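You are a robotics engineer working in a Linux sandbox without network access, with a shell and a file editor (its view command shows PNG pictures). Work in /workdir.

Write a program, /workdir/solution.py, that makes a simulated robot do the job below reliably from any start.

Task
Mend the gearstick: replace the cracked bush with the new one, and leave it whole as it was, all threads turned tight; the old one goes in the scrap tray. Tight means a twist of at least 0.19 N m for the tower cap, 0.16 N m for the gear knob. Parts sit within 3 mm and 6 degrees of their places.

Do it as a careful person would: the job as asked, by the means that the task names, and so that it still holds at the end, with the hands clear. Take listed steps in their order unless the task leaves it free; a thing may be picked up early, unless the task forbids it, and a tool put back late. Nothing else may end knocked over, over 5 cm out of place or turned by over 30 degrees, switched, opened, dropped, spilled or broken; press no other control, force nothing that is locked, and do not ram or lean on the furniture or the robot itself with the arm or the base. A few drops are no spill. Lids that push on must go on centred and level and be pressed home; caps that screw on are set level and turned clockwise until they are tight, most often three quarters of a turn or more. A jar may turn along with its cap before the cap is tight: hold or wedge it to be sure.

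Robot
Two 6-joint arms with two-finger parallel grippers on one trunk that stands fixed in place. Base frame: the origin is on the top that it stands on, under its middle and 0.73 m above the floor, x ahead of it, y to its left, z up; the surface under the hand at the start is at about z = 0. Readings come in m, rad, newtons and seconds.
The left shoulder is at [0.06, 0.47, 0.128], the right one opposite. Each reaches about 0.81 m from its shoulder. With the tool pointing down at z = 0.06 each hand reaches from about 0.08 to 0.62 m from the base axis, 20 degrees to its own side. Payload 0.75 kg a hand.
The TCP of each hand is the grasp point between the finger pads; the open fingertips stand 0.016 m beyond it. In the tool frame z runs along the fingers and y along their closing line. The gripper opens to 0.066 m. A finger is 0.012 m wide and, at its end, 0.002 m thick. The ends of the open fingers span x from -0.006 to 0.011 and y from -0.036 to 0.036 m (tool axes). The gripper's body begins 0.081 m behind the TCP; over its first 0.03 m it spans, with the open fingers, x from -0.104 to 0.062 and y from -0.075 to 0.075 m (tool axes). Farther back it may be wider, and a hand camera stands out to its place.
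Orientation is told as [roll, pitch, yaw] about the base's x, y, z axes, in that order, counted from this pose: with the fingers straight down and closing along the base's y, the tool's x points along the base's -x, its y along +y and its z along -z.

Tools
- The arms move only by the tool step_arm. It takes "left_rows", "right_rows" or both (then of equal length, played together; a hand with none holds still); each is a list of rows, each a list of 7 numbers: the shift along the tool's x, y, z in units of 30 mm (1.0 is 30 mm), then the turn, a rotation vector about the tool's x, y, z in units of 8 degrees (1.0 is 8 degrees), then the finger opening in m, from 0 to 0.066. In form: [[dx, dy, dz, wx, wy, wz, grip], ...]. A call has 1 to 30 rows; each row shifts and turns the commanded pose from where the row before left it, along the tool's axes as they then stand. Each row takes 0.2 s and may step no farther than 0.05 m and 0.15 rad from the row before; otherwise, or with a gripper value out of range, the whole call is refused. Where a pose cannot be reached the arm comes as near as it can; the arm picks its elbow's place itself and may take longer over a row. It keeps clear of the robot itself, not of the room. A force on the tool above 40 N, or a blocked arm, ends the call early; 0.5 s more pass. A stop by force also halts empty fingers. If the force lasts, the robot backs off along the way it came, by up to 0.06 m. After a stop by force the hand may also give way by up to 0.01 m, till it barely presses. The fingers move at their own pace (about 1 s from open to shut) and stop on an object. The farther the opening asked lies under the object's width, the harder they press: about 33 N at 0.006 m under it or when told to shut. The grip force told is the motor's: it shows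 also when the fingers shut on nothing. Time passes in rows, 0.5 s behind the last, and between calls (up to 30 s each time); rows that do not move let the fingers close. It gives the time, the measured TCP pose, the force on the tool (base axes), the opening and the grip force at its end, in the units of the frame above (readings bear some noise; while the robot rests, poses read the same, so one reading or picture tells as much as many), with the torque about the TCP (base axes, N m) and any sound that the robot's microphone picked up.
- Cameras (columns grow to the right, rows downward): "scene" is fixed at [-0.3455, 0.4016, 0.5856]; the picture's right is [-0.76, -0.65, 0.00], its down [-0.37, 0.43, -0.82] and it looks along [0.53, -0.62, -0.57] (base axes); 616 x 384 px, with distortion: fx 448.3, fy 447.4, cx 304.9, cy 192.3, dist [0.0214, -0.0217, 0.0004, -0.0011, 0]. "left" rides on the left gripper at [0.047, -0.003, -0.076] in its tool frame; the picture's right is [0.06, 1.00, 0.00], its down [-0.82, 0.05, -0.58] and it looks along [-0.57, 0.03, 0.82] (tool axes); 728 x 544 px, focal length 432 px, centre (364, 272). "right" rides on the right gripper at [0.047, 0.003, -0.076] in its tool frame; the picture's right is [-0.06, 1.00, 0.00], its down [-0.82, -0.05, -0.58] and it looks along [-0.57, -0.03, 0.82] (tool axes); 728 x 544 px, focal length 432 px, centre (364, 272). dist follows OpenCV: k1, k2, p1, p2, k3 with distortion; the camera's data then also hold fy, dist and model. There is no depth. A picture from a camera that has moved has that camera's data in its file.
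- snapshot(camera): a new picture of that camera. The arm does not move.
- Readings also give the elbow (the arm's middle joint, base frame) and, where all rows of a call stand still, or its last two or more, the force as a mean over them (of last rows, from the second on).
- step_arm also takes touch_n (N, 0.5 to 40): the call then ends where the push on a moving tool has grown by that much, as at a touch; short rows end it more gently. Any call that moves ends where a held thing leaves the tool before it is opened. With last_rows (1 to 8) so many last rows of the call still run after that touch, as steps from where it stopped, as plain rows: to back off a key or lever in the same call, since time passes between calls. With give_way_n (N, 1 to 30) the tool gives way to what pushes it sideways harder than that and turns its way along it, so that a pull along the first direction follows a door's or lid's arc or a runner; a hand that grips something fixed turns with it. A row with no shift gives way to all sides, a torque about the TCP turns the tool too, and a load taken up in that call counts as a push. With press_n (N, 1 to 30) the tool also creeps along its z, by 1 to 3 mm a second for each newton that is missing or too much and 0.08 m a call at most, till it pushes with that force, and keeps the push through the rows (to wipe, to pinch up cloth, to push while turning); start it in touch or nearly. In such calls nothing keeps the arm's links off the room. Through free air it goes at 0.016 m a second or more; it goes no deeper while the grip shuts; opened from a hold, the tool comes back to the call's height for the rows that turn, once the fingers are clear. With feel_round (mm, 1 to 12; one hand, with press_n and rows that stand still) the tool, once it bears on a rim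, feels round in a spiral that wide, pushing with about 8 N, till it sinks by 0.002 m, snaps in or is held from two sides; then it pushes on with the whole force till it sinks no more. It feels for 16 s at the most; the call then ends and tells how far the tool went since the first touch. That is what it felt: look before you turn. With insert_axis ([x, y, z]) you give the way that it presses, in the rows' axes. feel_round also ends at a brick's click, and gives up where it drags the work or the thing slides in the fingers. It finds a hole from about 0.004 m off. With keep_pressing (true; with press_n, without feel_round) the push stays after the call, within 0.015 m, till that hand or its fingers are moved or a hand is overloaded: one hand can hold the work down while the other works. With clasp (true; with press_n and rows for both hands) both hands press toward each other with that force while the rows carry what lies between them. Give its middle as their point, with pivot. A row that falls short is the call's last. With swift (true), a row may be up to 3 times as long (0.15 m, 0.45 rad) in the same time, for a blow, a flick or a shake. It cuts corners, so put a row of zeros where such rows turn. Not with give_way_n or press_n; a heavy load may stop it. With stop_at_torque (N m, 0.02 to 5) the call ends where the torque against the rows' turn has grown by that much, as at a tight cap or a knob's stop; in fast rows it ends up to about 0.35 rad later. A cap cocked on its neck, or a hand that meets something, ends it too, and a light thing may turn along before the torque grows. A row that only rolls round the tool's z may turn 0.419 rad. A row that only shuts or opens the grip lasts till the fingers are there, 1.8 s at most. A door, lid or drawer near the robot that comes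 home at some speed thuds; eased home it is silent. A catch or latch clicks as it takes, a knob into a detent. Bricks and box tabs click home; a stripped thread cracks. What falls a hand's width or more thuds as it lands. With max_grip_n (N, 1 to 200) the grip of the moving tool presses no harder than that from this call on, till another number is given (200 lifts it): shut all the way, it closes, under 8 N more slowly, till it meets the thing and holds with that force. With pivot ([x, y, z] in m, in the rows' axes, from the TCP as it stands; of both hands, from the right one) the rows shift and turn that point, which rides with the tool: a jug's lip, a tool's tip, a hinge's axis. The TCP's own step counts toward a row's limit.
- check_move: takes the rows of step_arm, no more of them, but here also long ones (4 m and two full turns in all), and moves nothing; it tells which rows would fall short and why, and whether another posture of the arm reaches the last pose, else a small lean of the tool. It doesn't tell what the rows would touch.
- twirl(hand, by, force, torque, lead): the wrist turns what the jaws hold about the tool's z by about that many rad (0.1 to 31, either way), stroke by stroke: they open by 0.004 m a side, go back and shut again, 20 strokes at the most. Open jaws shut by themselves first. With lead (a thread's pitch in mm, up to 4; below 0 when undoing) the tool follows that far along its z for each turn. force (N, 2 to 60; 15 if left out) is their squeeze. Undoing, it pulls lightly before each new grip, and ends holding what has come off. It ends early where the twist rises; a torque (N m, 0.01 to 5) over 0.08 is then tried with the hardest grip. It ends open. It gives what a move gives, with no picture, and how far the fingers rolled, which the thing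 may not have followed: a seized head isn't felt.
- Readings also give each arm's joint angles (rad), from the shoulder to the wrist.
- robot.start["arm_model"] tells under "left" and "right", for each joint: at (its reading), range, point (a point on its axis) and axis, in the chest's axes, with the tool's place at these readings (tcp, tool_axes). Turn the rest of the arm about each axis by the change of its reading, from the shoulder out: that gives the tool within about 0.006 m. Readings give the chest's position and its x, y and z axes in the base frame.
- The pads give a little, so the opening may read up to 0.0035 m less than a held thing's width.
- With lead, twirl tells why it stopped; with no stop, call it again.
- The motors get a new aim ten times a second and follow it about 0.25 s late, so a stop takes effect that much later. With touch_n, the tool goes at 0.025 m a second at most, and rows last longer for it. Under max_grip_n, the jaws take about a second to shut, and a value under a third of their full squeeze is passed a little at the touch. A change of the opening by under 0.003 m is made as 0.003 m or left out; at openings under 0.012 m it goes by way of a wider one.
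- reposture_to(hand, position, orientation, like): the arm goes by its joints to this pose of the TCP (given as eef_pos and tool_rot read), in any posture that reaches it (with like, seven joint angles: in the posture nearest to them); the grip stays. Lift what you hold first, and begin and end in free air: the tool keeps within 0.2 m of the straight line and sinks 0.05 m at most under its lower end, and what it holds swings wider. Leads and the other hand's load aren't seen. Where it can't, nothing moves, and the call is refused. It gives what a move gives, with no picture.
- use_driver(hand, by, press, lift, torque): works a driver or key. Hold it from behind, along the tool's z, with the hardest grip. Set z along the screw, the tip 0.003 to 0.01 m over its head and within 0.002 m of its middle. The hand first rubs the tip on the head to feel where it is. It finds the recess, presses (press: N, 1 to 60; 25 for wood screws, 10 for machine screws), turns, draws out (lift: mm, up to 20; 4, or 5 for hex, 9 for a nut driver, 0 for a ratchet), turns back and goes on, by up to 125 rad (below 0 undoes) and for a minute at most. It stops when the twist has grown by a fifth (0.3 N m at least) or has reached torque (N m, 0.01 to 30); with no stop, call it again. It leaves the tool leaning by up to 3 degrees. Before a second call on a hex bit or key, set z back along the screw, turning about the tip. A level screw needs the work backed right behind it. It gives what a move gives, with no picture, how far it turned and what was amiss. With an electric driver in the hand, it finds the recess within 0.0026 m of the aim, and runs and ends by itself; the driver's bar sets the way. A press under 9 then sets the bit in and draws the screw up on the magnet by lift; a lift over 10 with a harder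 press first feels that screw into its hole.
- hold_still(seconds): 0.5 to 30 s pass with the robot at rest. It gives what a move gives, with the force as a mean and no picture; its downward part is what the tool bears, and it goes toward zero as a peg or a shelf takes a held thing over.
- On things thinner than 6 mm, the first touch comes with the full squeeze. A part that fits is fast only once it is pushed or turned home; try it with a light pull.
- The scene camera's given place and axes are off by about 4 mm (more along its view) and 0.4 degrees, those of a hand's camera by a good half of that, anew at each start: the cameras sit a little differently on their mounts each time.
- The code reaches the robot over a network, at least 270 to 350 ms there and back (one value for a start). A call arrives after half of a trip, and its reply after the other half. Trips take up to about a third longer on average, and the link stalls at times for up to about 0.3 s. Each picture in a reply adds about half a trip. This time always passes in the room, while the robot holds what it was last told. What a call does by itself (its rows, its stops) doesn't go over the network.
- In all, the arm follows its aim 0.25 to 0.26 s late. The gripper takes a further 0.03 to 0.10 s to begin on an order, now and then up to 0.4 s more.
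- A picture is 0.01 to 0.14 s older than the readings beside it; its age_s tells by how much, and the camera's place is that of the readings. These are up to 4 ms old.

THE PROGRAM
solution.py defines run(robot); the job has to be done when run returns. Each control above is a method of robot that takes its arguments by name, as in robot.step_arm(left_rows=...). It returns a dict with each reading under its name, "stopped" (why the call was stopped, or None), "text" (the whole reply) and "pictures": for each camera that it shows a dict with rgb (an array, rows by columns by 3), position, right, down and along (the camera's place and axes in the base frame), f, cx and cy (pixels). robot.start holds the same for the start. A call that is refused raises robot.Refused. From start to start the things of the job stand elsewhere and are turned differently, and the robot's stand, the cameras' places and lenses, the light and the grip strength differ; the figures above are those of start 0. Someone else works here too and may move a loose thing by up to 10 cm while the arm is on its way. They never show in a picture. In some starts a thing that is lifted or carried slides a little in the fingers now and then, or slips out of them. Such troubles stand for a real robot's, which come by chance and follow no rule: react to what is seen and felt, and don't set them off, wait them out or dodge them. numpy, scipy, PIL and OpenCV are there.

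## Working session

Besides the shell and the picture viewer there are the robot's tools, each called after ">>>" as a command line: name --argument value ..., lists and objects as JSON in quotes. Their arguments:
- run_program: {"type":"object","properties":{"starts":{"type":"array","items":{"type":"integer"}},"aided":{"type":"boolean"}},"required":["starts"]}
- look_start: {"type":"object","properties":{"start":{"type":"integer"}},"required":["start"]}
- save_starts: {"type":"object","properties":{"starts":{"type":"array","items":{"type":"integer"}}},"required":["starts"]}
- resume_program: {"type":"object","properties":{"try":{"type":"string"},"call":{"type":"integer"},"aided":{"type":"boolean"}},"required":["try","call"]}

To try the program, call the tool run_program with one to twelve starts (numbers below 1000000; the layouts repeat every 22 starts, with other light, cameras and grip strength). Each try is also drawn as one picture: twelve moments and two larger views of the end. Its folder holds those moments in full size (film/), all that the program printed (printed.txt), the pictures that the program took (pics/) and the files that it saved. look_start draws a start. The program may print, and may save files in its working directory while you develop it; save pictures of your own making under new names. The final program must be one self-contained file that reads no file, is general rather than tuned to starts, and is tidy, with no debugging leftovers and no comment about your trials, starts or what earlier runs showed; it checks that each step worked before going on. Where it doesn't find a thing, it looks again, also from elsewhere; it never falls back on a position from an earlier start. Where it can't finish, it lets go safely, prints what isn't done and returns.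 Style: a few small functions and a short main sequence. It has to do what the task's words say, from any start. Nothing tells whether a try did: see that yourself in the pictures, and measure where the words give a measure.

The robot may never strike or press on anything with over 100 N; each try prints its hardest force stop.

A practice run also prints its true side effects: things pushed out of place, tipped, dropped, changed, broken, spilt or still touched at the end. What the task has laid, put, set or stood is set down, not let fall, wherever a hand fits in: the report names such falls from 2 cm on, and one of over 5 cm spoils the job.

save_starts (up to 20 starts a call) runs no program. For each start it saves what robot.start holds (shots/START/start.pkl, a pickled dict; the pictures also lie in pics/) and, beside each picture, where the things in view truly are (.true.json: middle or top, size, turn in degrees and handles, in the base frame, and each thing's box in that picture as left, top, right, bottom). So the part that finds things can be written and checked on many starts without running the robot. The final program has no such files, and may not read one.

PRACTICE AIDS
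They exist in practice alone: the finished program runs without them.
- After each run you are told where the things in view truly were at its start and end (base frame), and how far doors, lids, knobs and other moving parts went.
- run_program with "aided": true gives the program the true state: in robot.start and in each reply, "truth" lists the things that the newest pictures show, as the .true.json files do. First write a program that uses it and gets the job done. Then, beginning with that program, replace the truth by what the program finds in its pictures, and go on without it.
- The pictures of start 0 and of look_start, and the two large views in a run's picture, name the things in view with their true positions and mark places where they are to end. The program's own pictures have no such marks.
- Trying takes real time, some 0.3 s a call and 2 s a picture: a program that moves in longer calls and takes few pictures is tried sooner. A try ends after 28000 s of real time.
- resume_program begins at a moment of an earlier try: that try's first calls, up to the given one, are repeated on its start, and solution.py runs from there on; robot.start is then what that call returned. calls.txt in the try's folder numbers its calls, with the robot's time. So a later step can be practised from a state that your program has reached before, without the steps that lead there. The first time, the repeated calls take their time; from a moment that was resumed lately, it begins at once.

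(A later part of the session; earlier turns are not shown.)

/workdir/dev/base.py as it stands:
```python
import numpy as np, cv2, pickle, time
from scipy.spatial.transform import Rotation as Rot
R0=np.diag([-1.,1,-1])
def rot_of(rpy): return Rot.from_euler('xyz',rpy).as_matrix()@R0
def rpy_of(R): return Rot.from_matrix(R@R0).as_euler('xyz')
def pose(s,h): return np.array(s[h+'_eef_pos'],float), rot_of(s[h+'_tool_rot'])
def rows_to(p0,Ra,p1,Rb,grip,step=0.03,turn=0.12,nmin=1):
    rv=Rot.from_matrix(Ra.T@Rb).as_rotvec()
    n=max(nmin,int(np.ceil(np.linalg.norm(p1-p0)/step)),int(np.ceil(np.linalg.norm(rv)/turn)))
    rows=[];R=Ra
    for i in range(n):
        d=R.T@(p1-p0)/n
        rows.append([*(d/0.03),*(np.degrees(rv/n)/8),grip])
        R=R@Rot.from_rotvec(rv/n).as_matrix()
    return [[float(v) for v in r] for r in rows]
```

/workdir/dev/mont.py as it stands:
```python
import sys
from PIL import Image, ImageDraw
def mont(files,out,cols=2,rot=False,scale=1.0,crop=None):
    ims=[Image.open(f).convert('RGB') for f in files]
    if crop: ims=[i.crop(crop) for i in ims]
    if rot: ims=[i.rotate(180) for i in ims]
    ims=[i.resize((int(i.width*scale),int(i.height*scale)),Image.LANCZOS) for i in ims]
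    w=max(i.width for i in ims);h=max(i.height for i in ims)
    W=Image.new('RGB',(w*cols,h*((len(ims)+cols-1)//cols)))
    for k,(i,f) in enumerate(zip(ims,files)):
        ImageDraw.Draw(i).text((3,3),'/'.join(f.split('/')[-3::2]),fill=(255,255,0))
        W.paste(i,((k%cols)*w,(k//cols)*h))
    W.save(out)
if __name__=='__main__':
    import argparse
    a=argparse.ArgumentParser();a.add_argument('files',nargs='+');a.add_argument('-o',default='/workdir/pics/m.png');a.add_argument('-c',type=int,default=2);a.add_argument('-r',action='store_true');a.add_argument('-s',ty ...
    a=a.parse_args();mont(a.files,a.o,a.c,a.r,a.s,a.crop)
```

>>> run_program --starts '[8,0]' --aided true

```text
start 8: the program ran to its end; ended at 53 s after 42 calls; force stops 0; side effects: none; picture: runs/005_start8/film.png
truly, at the start (base frame, m): gearstick middle [0.13, -0.015, 0.031], turned -90.0 degrees; gear lever rod middle [0.13, -0.015, 0.093], turned -90.0 degrees; new bush middle [0.164, 0.094, 0.016], turned -7.0 degrees; lever gaiter middle [0.13, -0.015, 0.113], turned -90.0 degrees; tower cap middle [0.13, -0.015, 0.077], turned -90.0 degrees; gear knob middle [0.13, -0.015, 0.169], turned -90.0 degrees; scrap tray top [0.047, -0.214, 0.004], turned 95.0 degrees; yellow plug middle [0.459, -0.46, 0.007], turned 90.0 degrees; yellow plug middle [0.459, -0.5, 0.007], turned 90.0 degrees; gearstick leaflet middle [0.506, -0.032, 0.133], turned -93.0 degrees; blue plug middle [0.459, -0.52, 0.007], turned 90.0 degrees; yellow test lead middle [0.303, -0.48, 0.003]; blue plug middle [0.459, -0.56, 0.007], turned 90.0 degrees; blue test lead middle [0.303, -0.54, 0.003]; spare parts board middle [0.133, 0.223, 0.005], turned -101.0 degrees; scrap tray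 middle [0.047, -0.214, 0.018], turned -85.0 degrees
truly, at the end (base frame, m): gearstick middle [0.13, -0.015, 0.031], turned -90.0 degrees; gear lever rod middle [0.13, -0.015, 0.093], turned -90.0 degrees; new bush middle [0.164, 0.094, 0.016], turned -7.0 degrees; lever gaiter middle [0.13, -0.015, 0.113], turned -90.0 degrees; tower cap middle [0.13, -0.015, 0.077], turned -90.0 degrees; gear knob middle [0.13, -0.015, 0.169], turned -90.0 degrees; scrap tray top [0.047, -0.214, 0.004], turned 95.0 degrees; spare parts board middle [0.133, 0.223, 0.005], turned -101.0 degrees; yellow plug middle [0.459, -0.46, 0.007], turned 90.0 degrees; yellow plug middle [0.459, -0.5, 0.007], turned 90.0 degrees; blue plug middle [0.459, -0.52, 0.007], turned 90.0 degrees; yellow test lead middle [0.303, -0.48, 0.003]; blue plug middle [0.459, -0.56, 0.007], turned 90.0 degrees; blue test lead middle [0.303, -0.54, 0.003]; gearstick leaflet middle [0.506, -0.032, 0.133], turned -93.0 degrees; scrap tray middle [0.047, -0.214, 0.018], turned -85.0 degrees
{'name': 'gearstick', 'centre': [0.13, -0.015, 0.031], 'size': [0.15, 0.11, 0.062], 'yaw': -90.0, 'tilt': 0, 'foot_top_z': [0.0, 0.062]}
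target [0.28 0.2  0.24] [0, 0, -1.0] [0.2778, 0.1987, 0.2392] [-0.007, -0.002, -0.998] []
target [0.13  0.085 0.22 ] [0, 0, -1.57] [0.1276, 0.0914, 0.2202] [0.009, 0.005, -1.564] []
target [0.13  0.035 0.22 ] [0, 0, -1.57] [0.134, 0.0356, 0.2209] [0.005, 0.005, -1.569] []
target [ 0.13  -0.015  0.225] [0, 0, -1.57] [0.1312, -0.0165, 0.2246] [-0.002, -0.002, -1.578] []
target [ 0.13  -0.015  0.225] [0, 0, -1.0] [0.1303, -0.0171, 0.2242] [0.002, 0.003, -1.004] []
target [ 0.13  -0.015  0.225] [0, 0, -0.5] [0.1299, -0.0178, 0.2186] [0.007, 0.002, -0.499] []
target [ 0.13  -0.015  0.225] [0, 0, -2.2] [0.1289, -0.0147, 0.2248] [0.002, -0.002, -2.19] []
target [ 0.13  -0.015  0.225] [0, 0, -1.57] [0.1281, -0.0132, 0.2269] [-0.002, 0.002, -1.585] []
target [ 0.13  -0.015  0.2  ] [0, 0, -1.57] [0.1291, -0.017, 0.1993] [0.0, -0.003, -1.576] []
target [ 0.13  -0.015  0.17 ] [0, 0, -1.57] [0.1293, -0.0151, 0.1695] [0.0, 0.002, -1.567] []
target [ 0.13  -0.015  0.23 ] [0, 0, -1.57] [0.1291, -0.0109, 0.2358] [0.002, -0.013, -1.566] []
target [0.164 0.154 0.23 ] [0, 0, -1.57] [0.1624, 0.1509, 0.2296] [0.0, -0.004, -1.562] []
target [0.164 0.154 0.1  ] [0, 0, -1.57] [0.1653, 0.1552, 0.1076] [0.002, -0.012, -1.568] []
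target [0.164 0.124 0.06 ] [0, 0, -1.57] [0.1655, 0.1277, 0.0542] [-0.007, 0.016, -1.574] []
target [0.164 0.194 0.1  ] [0, 0, -1.57] [0.1643, 0.1877, 0.0987] [0.002, -0.007, -1.573] []
target [0.234 0.134 0.1  ] [0, 0, -2.6] [0.232, 0.1389, 0.0994] [-0.004, -0.004, -2.591] []
target [0.214 0.124 0.07 ] [0, 0, -2.6] [0.2183, 0.1201, 0.0745] [0.012, 0.0, -2.608] []
target [0.214 0.124 0.07 ] [0, 0, -2.6] [0.2139, 0.1256, 0.0676] [-0.004, 0.002, -2.598] []
target [0.214 0.124 0.07 ] [0, 0, -2.6] [0.2131, 0.1265, 0.0667] [-0.007, 0.002, -2.599] []
target [0.214 0.124 0.12 ] [0, 0, -1.57] [0.2122, 0.1265, 0.1132] [-0.01, 0.019, -1.574] []
target [0.114 0.154 0.12 ] [0, 0, -0.8] [0.1173, 0.1486, 0.1251] [-0.007, -0.023, -0.803] []

start 0: the program ran to its end; ended at 51 s after 42 calls; force stops 0; side effects: none; picture: runs/005_start0/film.png
truly, at the start (base frame, m): gearstick middle [0.18, -0.015, 0.031], turned -90.0 degrees; gear lever rod middle [0.18, -0.015, 0.093], turned -90.0 degrees; new bush middle [0.116, 0.21, 0.019], turned -60.0 degrees; lever gaiter middle [0.18, -0.015, 0.113], turned -90.0 degrees; tower cap middle [0.18, -0.015, 0.077], turned -90.0 degrees; gear knob middle [0.18, -0.015, 0.169], turned -90.0 degrees; yellow test lead middle [0.353, -0.48, 0.003]; blue test lead middle [0.353, -0.54, 0.003]; yellow plug middle [0.509, -0.46, 0.007], turned 90.0 degrees; yellow plug middle [0.509, -0.5, 0.007], turned 90.0 degrees; blue plug middle [0.509, -0.52, 0.007], turned 90.0 degrees; blue plug middle [0.509, -0.56, 0.007], turned 90.0 degrees; gearstick leaflet middle [0.549, -0.11, 0.133], turned -78.0 degrees; spare parts board middle [0.176, 0.254, 0.005], turned -69.0 degrees; scrap tray middle [0.156, -0.307,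 0.018], turned -116.0 degrees
truly, at the end (base frame, m): gearstick middle [0.18, -0.015, 0.031], turned -90.0 degrees; gear lever rod middle [0.18, -0.015, 0.093], turned -90.0 degrees; new bush middle [0.116, 0.21, 0.019], turned -60.0 degrees; lever gaiter middle [0.18, -0.015, 0.113], turned -90.0 degrees; tower cap middle [0.18, -0.015, 0.077], turned -90.0 degrees; gear knob middle [0.18, -0.015, 0.169], turned -90.0 degrees; spare parts board middle [0.176, 0.254, 0.005], turned -69.0 degrees; yellow test lead middle [0.353, -0.48, 0.003]; blue test lead middle [0.353, -0.54, 0.003]; yellow plug middle [0.509, -0.46, 0.007], turned 90.0 degrees; yellow plug middle [0.509, -0.5, 0.007], turned 90.0 degrees; blue plug middle [0.509, -0.52, 0.007], turned 90.0 degrees; blue plug middle [0.509, -0.56, 0.007], turned 90.0 degrees; scrap tray middle [0.156, -0.307, 0.018], turned -116.0 degrees; gearstick leaflet middle [0.549, -0.11, 0.133], turned -78.0 degrees
{'name': 'gearstick', 'centre': [0.18, -0.015, 0.031], 'size': [0.15, 0.11, 0.062], 'yaw': -90.0, 'tilt': 0, 'foot_top_z': [0.0, 0.062]}
target [0.28 0.2  0.24] [0, 0, -1.0] [0.2798, 0.1991, 0.2391] [-0.005, -0.003, -0.993] []
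target [0.18  0.085 0.22 ] [0, 0, -1.57] [0.1783, 0.0908, 0.2201] [0.009, 0.007, -1.563] []
target [0.18  0.035 0.22 ] [0, 0, -1.57] [0.181, 0.0358, 0.2204] [0.002, 0.002, -1.585] []
target [ 0.18  -0.015  0.225] [0, 0, -1.57] [0.1814, -0.0158, 0.2255] [0.002, -0.004, -1.576] []
target [ 0.18  -0.015  0.225] [0, 0, -1.0] [0.1795, -0.0179, 0.2259] [-0.005, 0.002, -0.998] []
target [ 0.18  -0.015  0.225] [0, 0, -0.5] [0.1809, -0.0175, 0.2203] [0.007, 0.002, -0.499] []
target [ 0.18  -0.015  0.225] [0, 0, -2.2] [0.1792, -0.0145, 0.2223] [-0.002, 0.002, -2.187] []
target [ 0.18  -0.015  0.225] [0, 0, -1.57] [0.1788, -0.0128, 0.2257] [-0.002, 0.005, -1.587] []
target [ 0.18  -0.015  0.2  ] [0, 0, -1.57] [0.1803, -0.0182, 0.199] [0.0, 0.002, -1.571] []
target [ 0.18  -0.015  0.17 ] [0, 0, -1.57] [0.1795, -0.0156, 0.1712] [0.002, -0.002, -1.569] []
target [ 0.18  -0.015  0.23 ] [0, 0, -1.57] [0.1781, -0.0102, 0.2362] [0.003, -0.014, -1.569] []
target [0.116 0.27  0.23 ] [0, 0, -1.57] [0.1166, 0.2554, 0.226] [-0.007, 0.005, -1.568] []
target [0.116 0.27  0.1  ] [0, 0, -1.57] [0.1169, 0.2638, 0.1073] [0.009, -0.021, -1.569] []
target [0.116 0.24  0.06 ] [0, 0, -1.57] [0.1194, 0.2415, 0.0593] [0.0, 0.002, -1.571] []
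target [0.116 0.31  0.1  ] [0, 0, -1.57] [0.1136, 0.293, 0.0845] [-0.009, 0.017, -1.571] []
target [0.186 0.25  0.1  ] [0, 0, -2.6] [0.183, 0.2496, 0.1012] [0.003, 0.002, -2.602] []
target [0.166 0.24  0.07 ] [0, 0, -2.6] [0.1712, 0.2367, 0.0755] [0.014, 0.0, -2.604] []
target [0.166 0.24  0.07 ] [0, 0, -2.6] [0.1662, 0.2402, 0.0687] [0.0, -0.002, -2.593] []
target [0.166 0.24  0.07 ] [0, 0, -2.6] [0.1658, 0.2401, 0.0684] [0.0, 0.0, -2.595] []
target [0.166 0.24  0.12 ] [0, 0, -1.57] [0.163, 0.2435, 0.1136] [-0.014, 0.022, -1.588] []
target [0.066 0.27  0.12 ] [0, 0, -0.8] [0.0695, 0.2642, 0.123] [0.0, -0.02, -0.785] []
```

```bash
cd /workdir; ls runs/005_start8 runs/005_start8/pics | tr '\n' ' '; f=$(ls runs/005_start8/pics/*_left.png); python3 dev/mont.py -r $(echo "$f" | sed -n '3p;5p;6p;11p;14p;15p')
```

```text
runs/005_start8: calls.txt film film.png log.pkl pics printed.txt solution.py  runs/005_start8/pics: 000_left.json 000_left.png 000_right.json 000_right.png 000_scene.json 000_scene.png 002_left.json 002_left.png 005_left.json 005_left.png 007_left.json 007_left.png 009_left.json 009_left.png 012_left.json 012_left.png 014_left.json 014_left.png 017_left.json 017_left.png 019_left.json 019_left.png 021_left.json 021_left.png 024_left.json 024_left.png 026_left.json 026_left.png 029_left.json 029_left.png 031_left.json 031_left.png 033_left.json 033_left.png 036_left.json 036_left.png 038_left.json 038_left.png 041_left.json 041_left.png 043_left.json 043_left.png 045_left.json 045_left.png 048_left.json 048_left.png 050_left.json 050_left.png 
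```

View /workdir/pics/m.png

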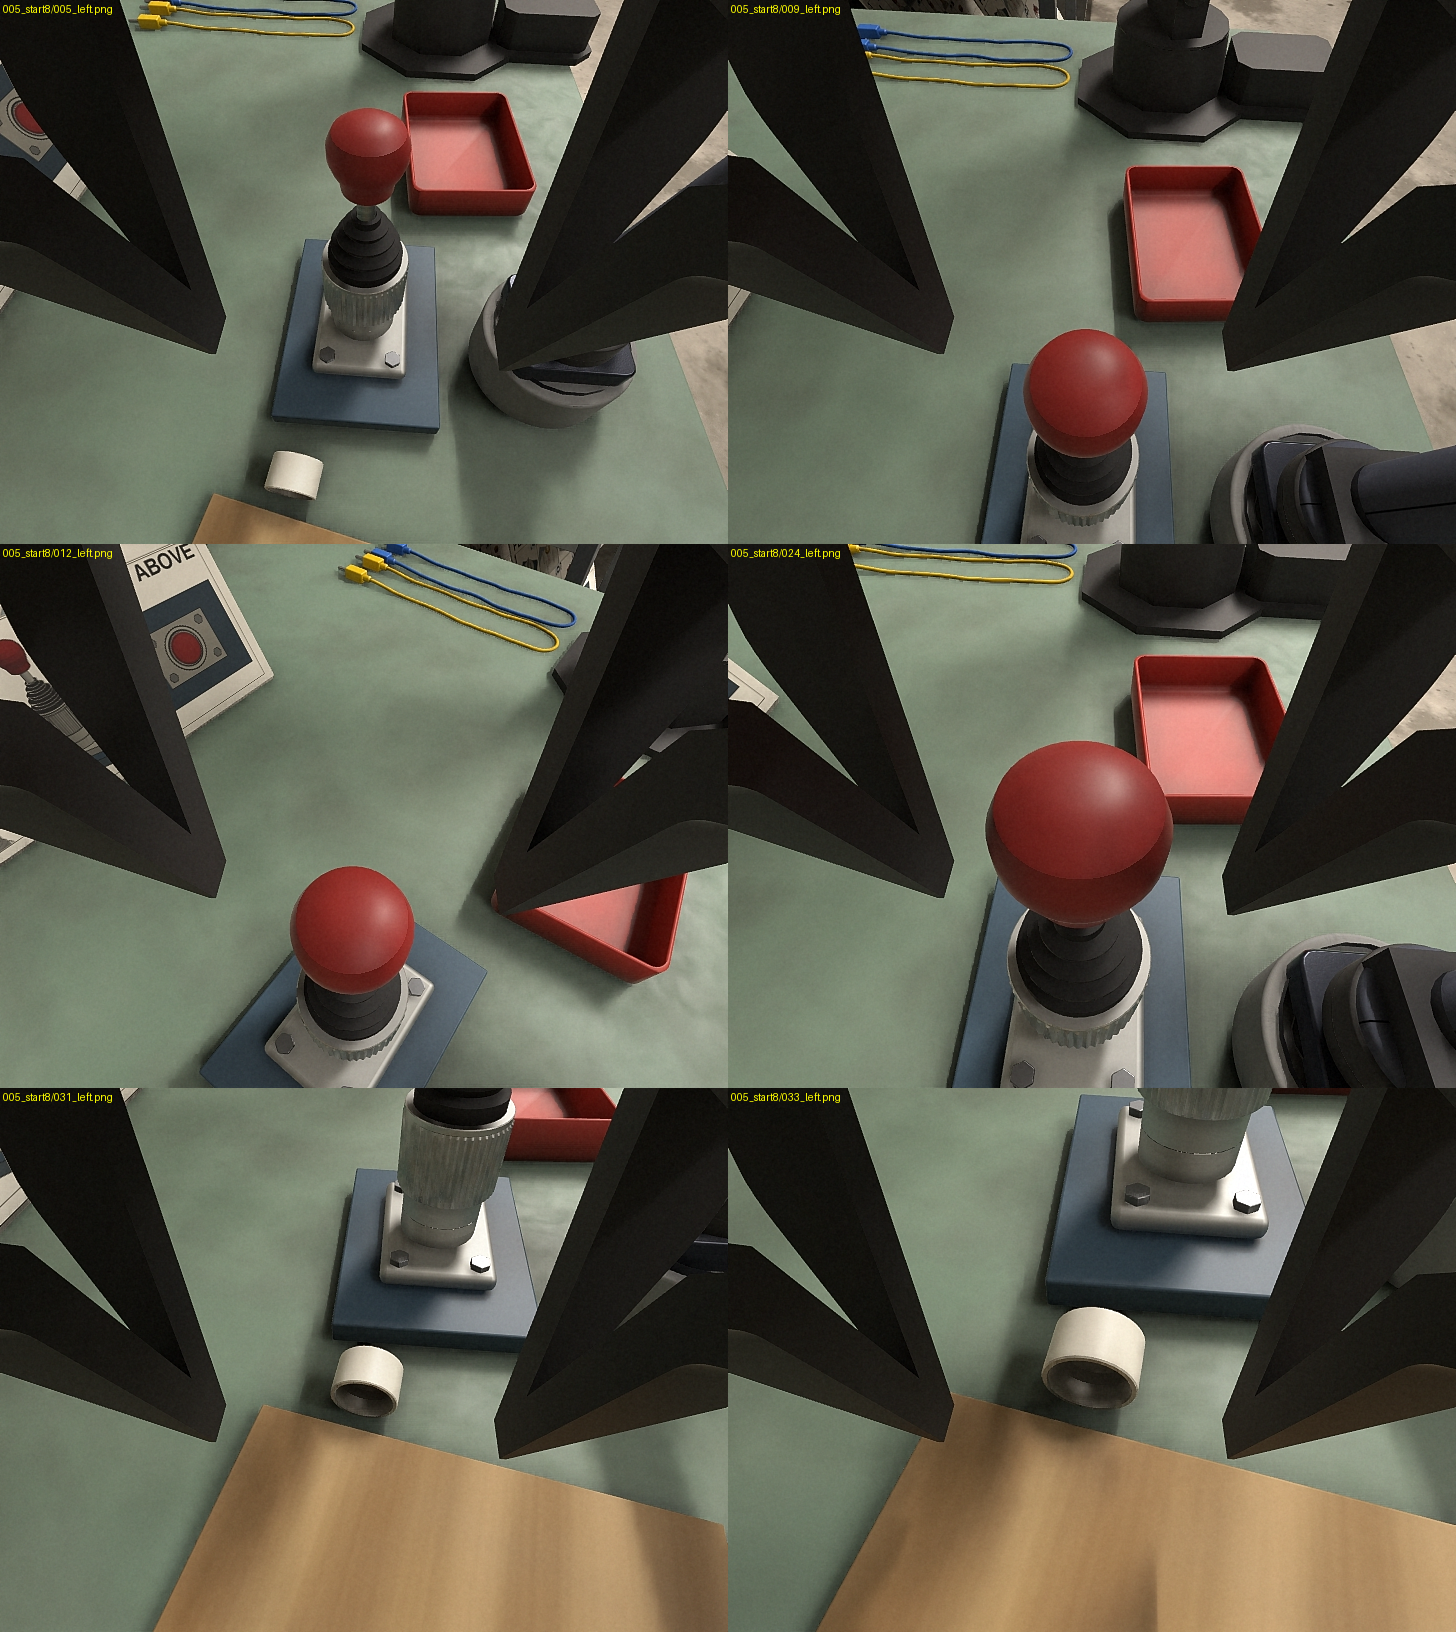

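```bash
cd /workdir; python3 dev/mont.py -r -c 2 -s 3 --crop 250,100,500,330 runs/005_start8/pics/005_left.png runs/005_start0/pics/005_left.png -o pics/a.png; python3 dev/mont.py -r -c 2 -s 2.5 --crop 150,200,480,544 runs/005_start8/pics/033_left.png runs/005_start8/pics/038_left.png -o pics/b.png; python3 dev/mont.py -r -c 3 -s 0.8 runs/005_start8/pics/0{41,43,45}_left.png $(ls runs/005_start0/pics/*_left.png | sed -n '15p;18p;20p') -o pics/c.png
```

```text
(no output)
```

View /workdir/pics/a.png

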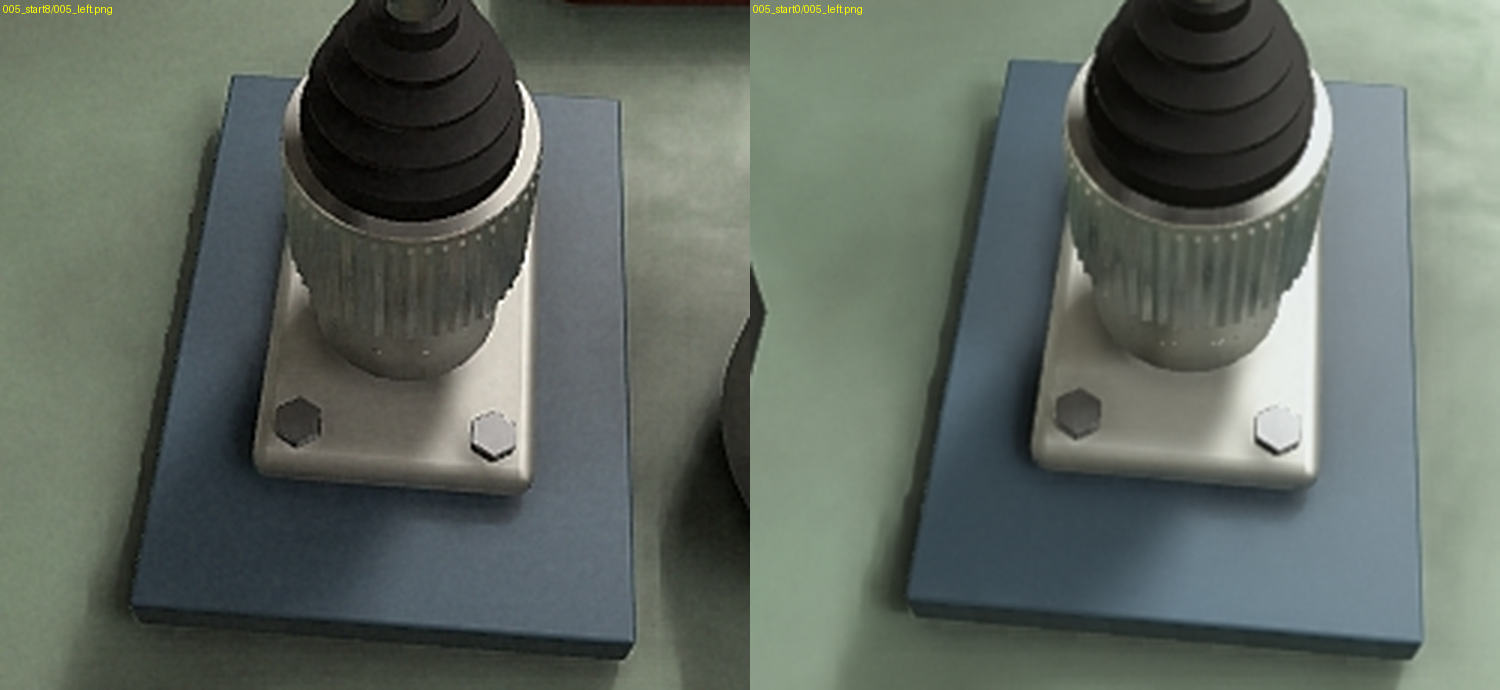

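View /workdir/pics/c.png

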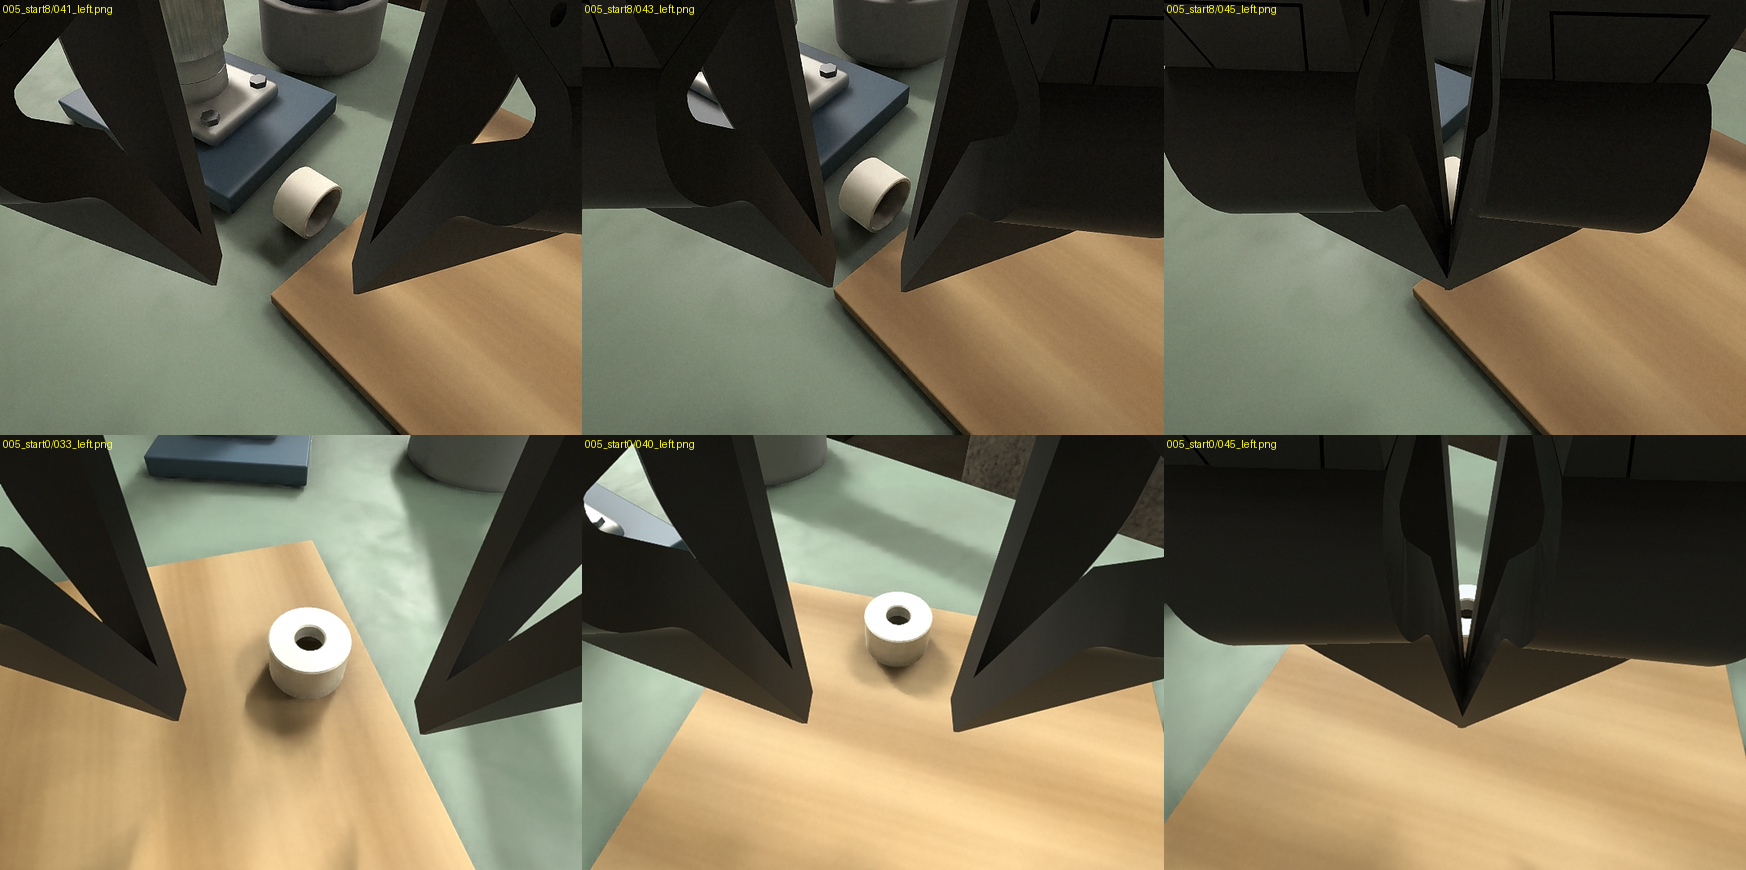

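```bash
cd /workdir; cat > dev/look1.py <<'E'
import sys; sys.path.insert(0,'dev')
from base import *
np.set_printoptions(precision=4,suppress=True,linewidth=200)
log=pickle.load(open('runs/005_start8/log.pkl','rb'))
for s,r in log[:4]:
    pic=r['pictures']['left']; p,R=pose(s,'left')
    C=np.array([pic['right'],pic['down'],pic['along']]).T
    print(R.T@(pic['position']-p), (R.T@C).T.ravel(), pic['f'],pic['cx'],pic['cy'],pic.keys())
print(r['text'])
for i in range(22):
    s=pickle.load(open(f'shots/{i}/start.pkl','rb'))
    for h in ['left','right']:
        pic=s['pictures'][h]; p,R=pose(s,h)
        C=np.array([pic['right'],pic['down'],pic['along']]).T
        print(i,h,R.T@(pic['position']-p), (R.T@C).T.ravel(), pic['f'],pic['cx'],pic['cy'],pic.get('dist'),pic['rgb'].shape)
E
python3 dev/look1.py
```

```text
[ 0.048  -0.0031 -0.0763] [ 0.0593  0.9983 -0.0004 -0.818   0.0483 -0.5732 -0.5722  0.0343  0.8194] 432.3 364.0 272.0 dict_keys(['position', 'right', 'down', 'along', 'f', 'cx', 'cy', 'age_s', 'rgb'])
[ 0.0468 -0.0031 -0.0771] [ 0.0616  0.9981  0.0002 -0.8165  0.0505 -0.5754 -0.5742  0.0353  0.8179] 432.3 364.0 272.0 dict_keys(['position', 'right', 'down', 'along', 'f', 'cx', 'cy', 'age_s', 'rgb'])
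[ 0.0466 -0.0031 -0.0769] [ 0.0603  0.9982 -0.0003 -0.8158  0.0491 -0.5763 -0.5752  0.0351  0.8172] 432.3 364.0 272.0 dict_keys(['position', 'right', 'down', 'along', 'f', 'cx', 'cy', 'age_s', 'rgb'])
[ 0.0463 -0.0029 -0.0776] [ 0.0604  0.9982  0.0001 -0.8164  0.0494 -0.5754 -0.5743  0.0347  0.8179] 432.3 364.0 272.0 dict_keys(['position', 'right', 'down', 'along', 'f', 'cx', 'cy', 'age_s', 'rgb'])
taken
0 left [ 0.0473 -0.0032 -0.0769] [ 0.059   0.9982 -0.0008 -0.8165  0.0478 -0.5754 -0.5743  0.0347  0.818 ] 432.3 364.0 272.0 None (544, 728, 3)
0 right [ 0.0464  0.0028 -0.076 ] [-0.0602  0.9982 -0.0004 -0.8157 -0.0496 -0.5762 -0.5753 -0.0345  0.8172] 432.3 364.0 272.0 None (544, 728, 3)
1 left [ 0.0474 -0.0032 -0.0773] [ 0.0585  0.9983 -0.0001 -0.8161  0.0478 -0.5759 -0.5749  0.0339  0.8175] 432.3 364.0 272.0 None (544, 728, 3)
1 right [ 0.0462  0.0024 -0.0762] [-0.0614  0.9981 -0.0006 -0.8162 -0.0506 -0.5755 -0.5745 -0.0348  0.8178] 432.3 364.0 272.0 None (544, 728, 3)
2 left [ 0.0471 -0.0031 -0.0768] [ 0.0593  0.9982  0.0011 -0.8168  0.0491 -0.5748 -0.5739  0.0332  0.8183] 432.3 364.0 272.0 None (544, 728, 3)
2 right [ 0.0464  0.0031 -0.0761] [-0.0595  0.9982  0.0006 -0.8163 -0.0483 -0.5756 -0.5746 -0.0347  0.8176] 432.3 364.0 272.0 None (544, 728, 3)
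3 left [ 0.0469 -0.0029 -0.0769] [ 0.0591  0.9983 -0.0002 -0.816   0.0482 -0.576  -0.575   0.0341  0.8174] 432.3 364.0 272.0 None (544, 728, 3)
3 right [ 0.0471  0.0035 -0.0761] [-0.0599  0.9982 -0.0006 -0.8152 -0.0493 -0.577  -0.576  -0.034   0.8167] 432.3 364.0 272.0 None (544, 728, 3)
4 left [ 0.047  -0.0027 -0.0766] [ 0.0592  0.9982 -0.0014 -0.816   0.0476 -0.5762 -0.5751  0.0352  0.8173] 432.3 364.0 272.0 None (544, 728, 3)
4 right [ 0.0475  0.0027 -0.076 ] [-0.0616  0.9981 -0.0015 -0.8161 -0.0513 -0.5757 -0.5746 -0.0342  0.8177] 432.3 364.0 272.0 None (544, 728, 3)
5 left [ 0.0471 -0.003  -0.0769] [ 0.0609  0.9982  0.0006 -0.8168  0.0501 -0.5748 -0.5738  0.0345  0.8184] 432.3 364.0 272.0 None (544, 728, 3)
5 right [ 0.0465  0.0033 -0.0761] [-0.0594  0.9981 -0.0013 -0.8167 -0.0493 -0.575  -0.5741 -0.033   0.8181] 432.3 364.0 272.0 None (544, 728, 3)
6 left [ 0.0468 -0.0031 -0.077 ] [ 0.0568  0.9984  0.0006 -0.8165  0.0469 -0.5756 -0.5746  0.0322  0.8178] 432.3 364.0 272.0 None (544, 728, 3)
6 right [ 0.0468  0.0032 -0.0763] [-0.0625  0.998  -0.0002 -0.8152 -0.0511 -0.5769 -0.5758 -0.036   0.8168] 432.3 364.0 272.0 None (544, 728, 3)
7 left [ 0.0467 -0.0027 -0.0766] [ 0.0592  0.9983 -0.0003 -0.8166  0.0483 -0.5752 -0.5741  0.0344  0.818 ] 432.3 364.0 272.0 None (544, 728, 3)
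7 right [ 0.0476  0.0034 -0.0762] [-0.0594  0.9982 -0.0014 -0.8166 -0.0493 -0.5752 -0.5742 -0.0329  0.818 ] 432.3 364.0 272.0 None (544, 728, 3)
8 left [ 0.0472 -0.0027 -0.0768] [ 0.0612  0.9981  0.0005 -0.8166  0.0504 -0.5751 -0.574   0.0348  0.8181] 432.3 364.0 272.0 None (544, 728, 3)
8 right [ 0.0467  0.0022 -0.0761] [-0.0594  0.9982  0.0007 -0.8169 -0.0482 -0.5747 -0.5736 -0.0347  0.8183] 432.3 364.0 272.0 None (544, 728, 3)
9 left [ 0.0474 -0.0026 -0.0769] [ 0.06    0.9982  0.0017 -0.8174  0.0501 -0.5738 -0.5728  0.0331  0.8191] 432.3 364.0 272.0 None (544, 728, 3)
9 right [ 0.0468  0.0025 -0.076 ] [-0.0596  0.9982  0.0023 -0.8169 -0.0475 -0.5748 -0.5738 -0.0362  0.8182] 432.3 364.0 272.0 None (544, 728, 3)
10 left [ 0.0469 -0.0032 -0.0767] [ 0.0584  0.9983  0.0001 -0.8171  0.048  -0.5744 -0.5735  0.0334  0.8186] 432.3 364.0 272.0 None (544, 728, 3)
10 right [ 0.0464  0.0027 -0.0759] [-0.0606  0.9982 -0.0007 -0.816  -0.05   -0.5758 -0.5748 -0.0343  0.8176] 432.3 364.0 272.0 None (544, 728, 3)
11 left [ 0.0471 -0.0023 -0.077 ] [ 0.0589  0.9982  0.0004 -0.8168  0.0485 -0.575  -0.574   0.0336  0.8182] 432.3 364.0 272.0 None (544, 728, 3)
11 right [ 0.0476  0.0023 -0.0765] [-0.059   0.9982  0.001  -0.8168 -0.0477 -0.575  -0.574  -0.0347  0.8182] 432.3 364.0 272.0 None (544, 728, 3)
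12 left [ 0.047  -0.0029 -0.0768] [ 0.0605  0.9981 -0.0018 -0.8162  0.0485 -0.5757 -0.5745  0.0364  0.8177] 432.3 364.0 272.0 None (544, 728, 3)
12 right [ 0.0464  0.0024 -0.076 ] [-0.0584  0.9983 -0.0015 -0.8163 -0.0486 -0.5757 -0.5747 -0.0324  0.8177] 432.3 364.0 272.0 None (544, 728, 3)
13 left [ 0.0472 -0.0029 -0.0769] [ 0.0604  0.9981 -0.0006 -0.8167  0.049  -0.5749 -0.5738  0.0352  0.8182] 432.3 364.0 272.0 None (544, 728, 3)
13 right [ 0.0471  0.0022 -0.0762] [-0.059   0.9983 -0.0007 -0.8167 -0.0487 -0.5749 -0.5739 -0.0334  0.8183] 432.3 364.0 272.0 None (544, 728, 3)
14 left [ 0.0471 -0.003  -0.0767] [ 0.0589  0.9982 -0.0008 -0.8158  0.0477 -0.5764 -0.5753  0.0347  0.8172] 432.3 364.0 272.0 None (544, 728, 3)
14 right [ 0.0467  0.0031 -0.0763] [-0.0601  0.9983 -0.0006 -0.816  -0.0495 -0.576  -0.575  -0.0342  0.8175] 432.3 364.0 272.0 None (544, 728, 3)
15 left [ 0.0471 -0.0033 -0.077 ] [ 0.0601  0.9982 -0.0023 -0.8165  0.0478 -0.5753 -0.5743  0.0364  0.8179] 432.3 364.0 272.0 None (544, 728, 3)
15 right [ 0.0463  0.0024 -0.0763] [-0.0585  0.9983 -0.0014 -0.8156 -0.0486 -0.5766 -0.5757 -0.0325  0.817 ] 432.3 364.0 272.0 None (544, 728, 3)
16 left [ 0.0473 -0.0034 -0.0768] [ 0.0608  0.9981 -0.0012 -0.8167  0.0491 -0.5749 -0.5737  0.036   0.8182] 432.3 364.0 272.0 None (544, 728, 3)
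16 right [ 0.046   0.0026 -0.0761] [-0.0588  0.9983 -0.0001 -0.8178 -0.0482 -0.5734 -0.5725 -0.0336  0.8193] 432.3 364.0 272.0 None (544, 728, 3)
17 left [ 0.0473 -0.0027 -0.0762] [ 0.0583  0.9983  0.0007 -0.8178  0.0482 -0.5735 -0.5726  0.0328  0.8192] 432.3 364.0 272.0 None (544, 728, 3)
17 right [ 0.0468  0.0023 -0.0761] [-0.0611  0.9982  0.0008 -0.8178 -0.0495 -0.5734 -0.5723 -0.0357  0.8193] 432.3 364.0 272.0 None (544, 728, 3)
18 left [ 0.0473 -0.0031 -0.0771] [ 0.0602  0.9982  0.0008 -0.8172  0.0498 -0.5744 -0.5734  0.0339  0.8186] 432.3 364.0 272.0 None (544, 728, 3)
18 right [ 0.0464  0.0031 -0.0759] [-0.0601  0.9982  0.0004 -0.8167 -0.0489 -0.5751 -0.574  -0.0348  0.8181] 432.3 364.0 272.0 None (544, 728, 3)
19 left [ 0.0469 -0.0032 -0.0767] [ 0.061   0.9981 -0.0002 -0.8158  0.0498 -0.5762 -0.5752  0.0353  0.8173] 432.3 364.0 272.0 None (544, 728, 3)
19 right [ 0.0467  0.0031 -0.076 ] [-0.0589  0.9982 -0.0003 -0.816  -0.0483 -0.576  -0.5751 -0.0337  0.8174] 432.3 364.0 272.0 None (544, 728, 3)
20 left [ 0.0466 -0.0028 -0.077 ] [ 0.0596  0.9982 -0.0011 -0.8171  0.0482 -0.5747 -0.5735  0.0351  0.8184] 432.3 364.0 272.0 None (544, 728, 3)
20 right [ 0.0472  0.0031 -0.0761] [-0.0592  0.9982 -0.0008 -0.8173 -0.0489 -0.5739 -0.5729 -0.0333  0.8189] 432.3 364.0 272.0 None (544, 728, 3)
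21 left [ 0.0468 -0.0025 -0.0772] [ 0.0602  0.9982  0.0009 -0.8168  0.0498 -0.5748 -0.5739  0.0338  0.8183] 432.3 364.0 272.0 None (544, 728, 3)
21 right [ 0.0478  0.0024 -0.076 ] [-0.0602  0.9981 -0.0011 -0.816  -0.0499 -0.5759 -0.5749 -0.0339  0.8176] 432.3 364.0 272.0 None (544, 728, 3)
```

```bash
cd /workdir; cat > dev/plate1.py <<'E'
import sys; sys.path.insert(0,'dev')
from base import *
from scipy.optimize import least_squares
from scipy.ndimage import map_coordinates, gaussian_filter
np.set_printoptions(precision=4,suppress=True,linewidth=200)
def blueness(rgb):
    f=gaussian_filter(rgb.astype(float),(0.7,0.7,0))+4
    return np.log(f[...,2]/f[...,1]), np.log(f[...,0]/f[...,1])
for run in ['005_start8','005_start0','004_start14']:
    from PIL import Image
    import glob
    f=sorted(glob.glob(f'runs/{run}/pics/*_left.png'))[4 if '005' in run else 7]
    im=np.array(Image.open(f).convert('RGB'))
    b,r=blueness(im)
    out=np.hstack([im,np.repeat(np.clip(128+b*300,0,255)[...,None],3,2),np.repeat(np.clip(128+r*300,0,255)[...,None],3,2)]).astype(np.uint8)
    Image.fromarray(out).save(f'/tmp/{run}.png')
from mont import mont
mont([f'/tmp/{r}.png' for r in ['005_start8','005_start0','004_start14']],'pics/m.png',1,scale=0.8)
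E
python3 dev/plate1.py
```

```text
(no output)
```

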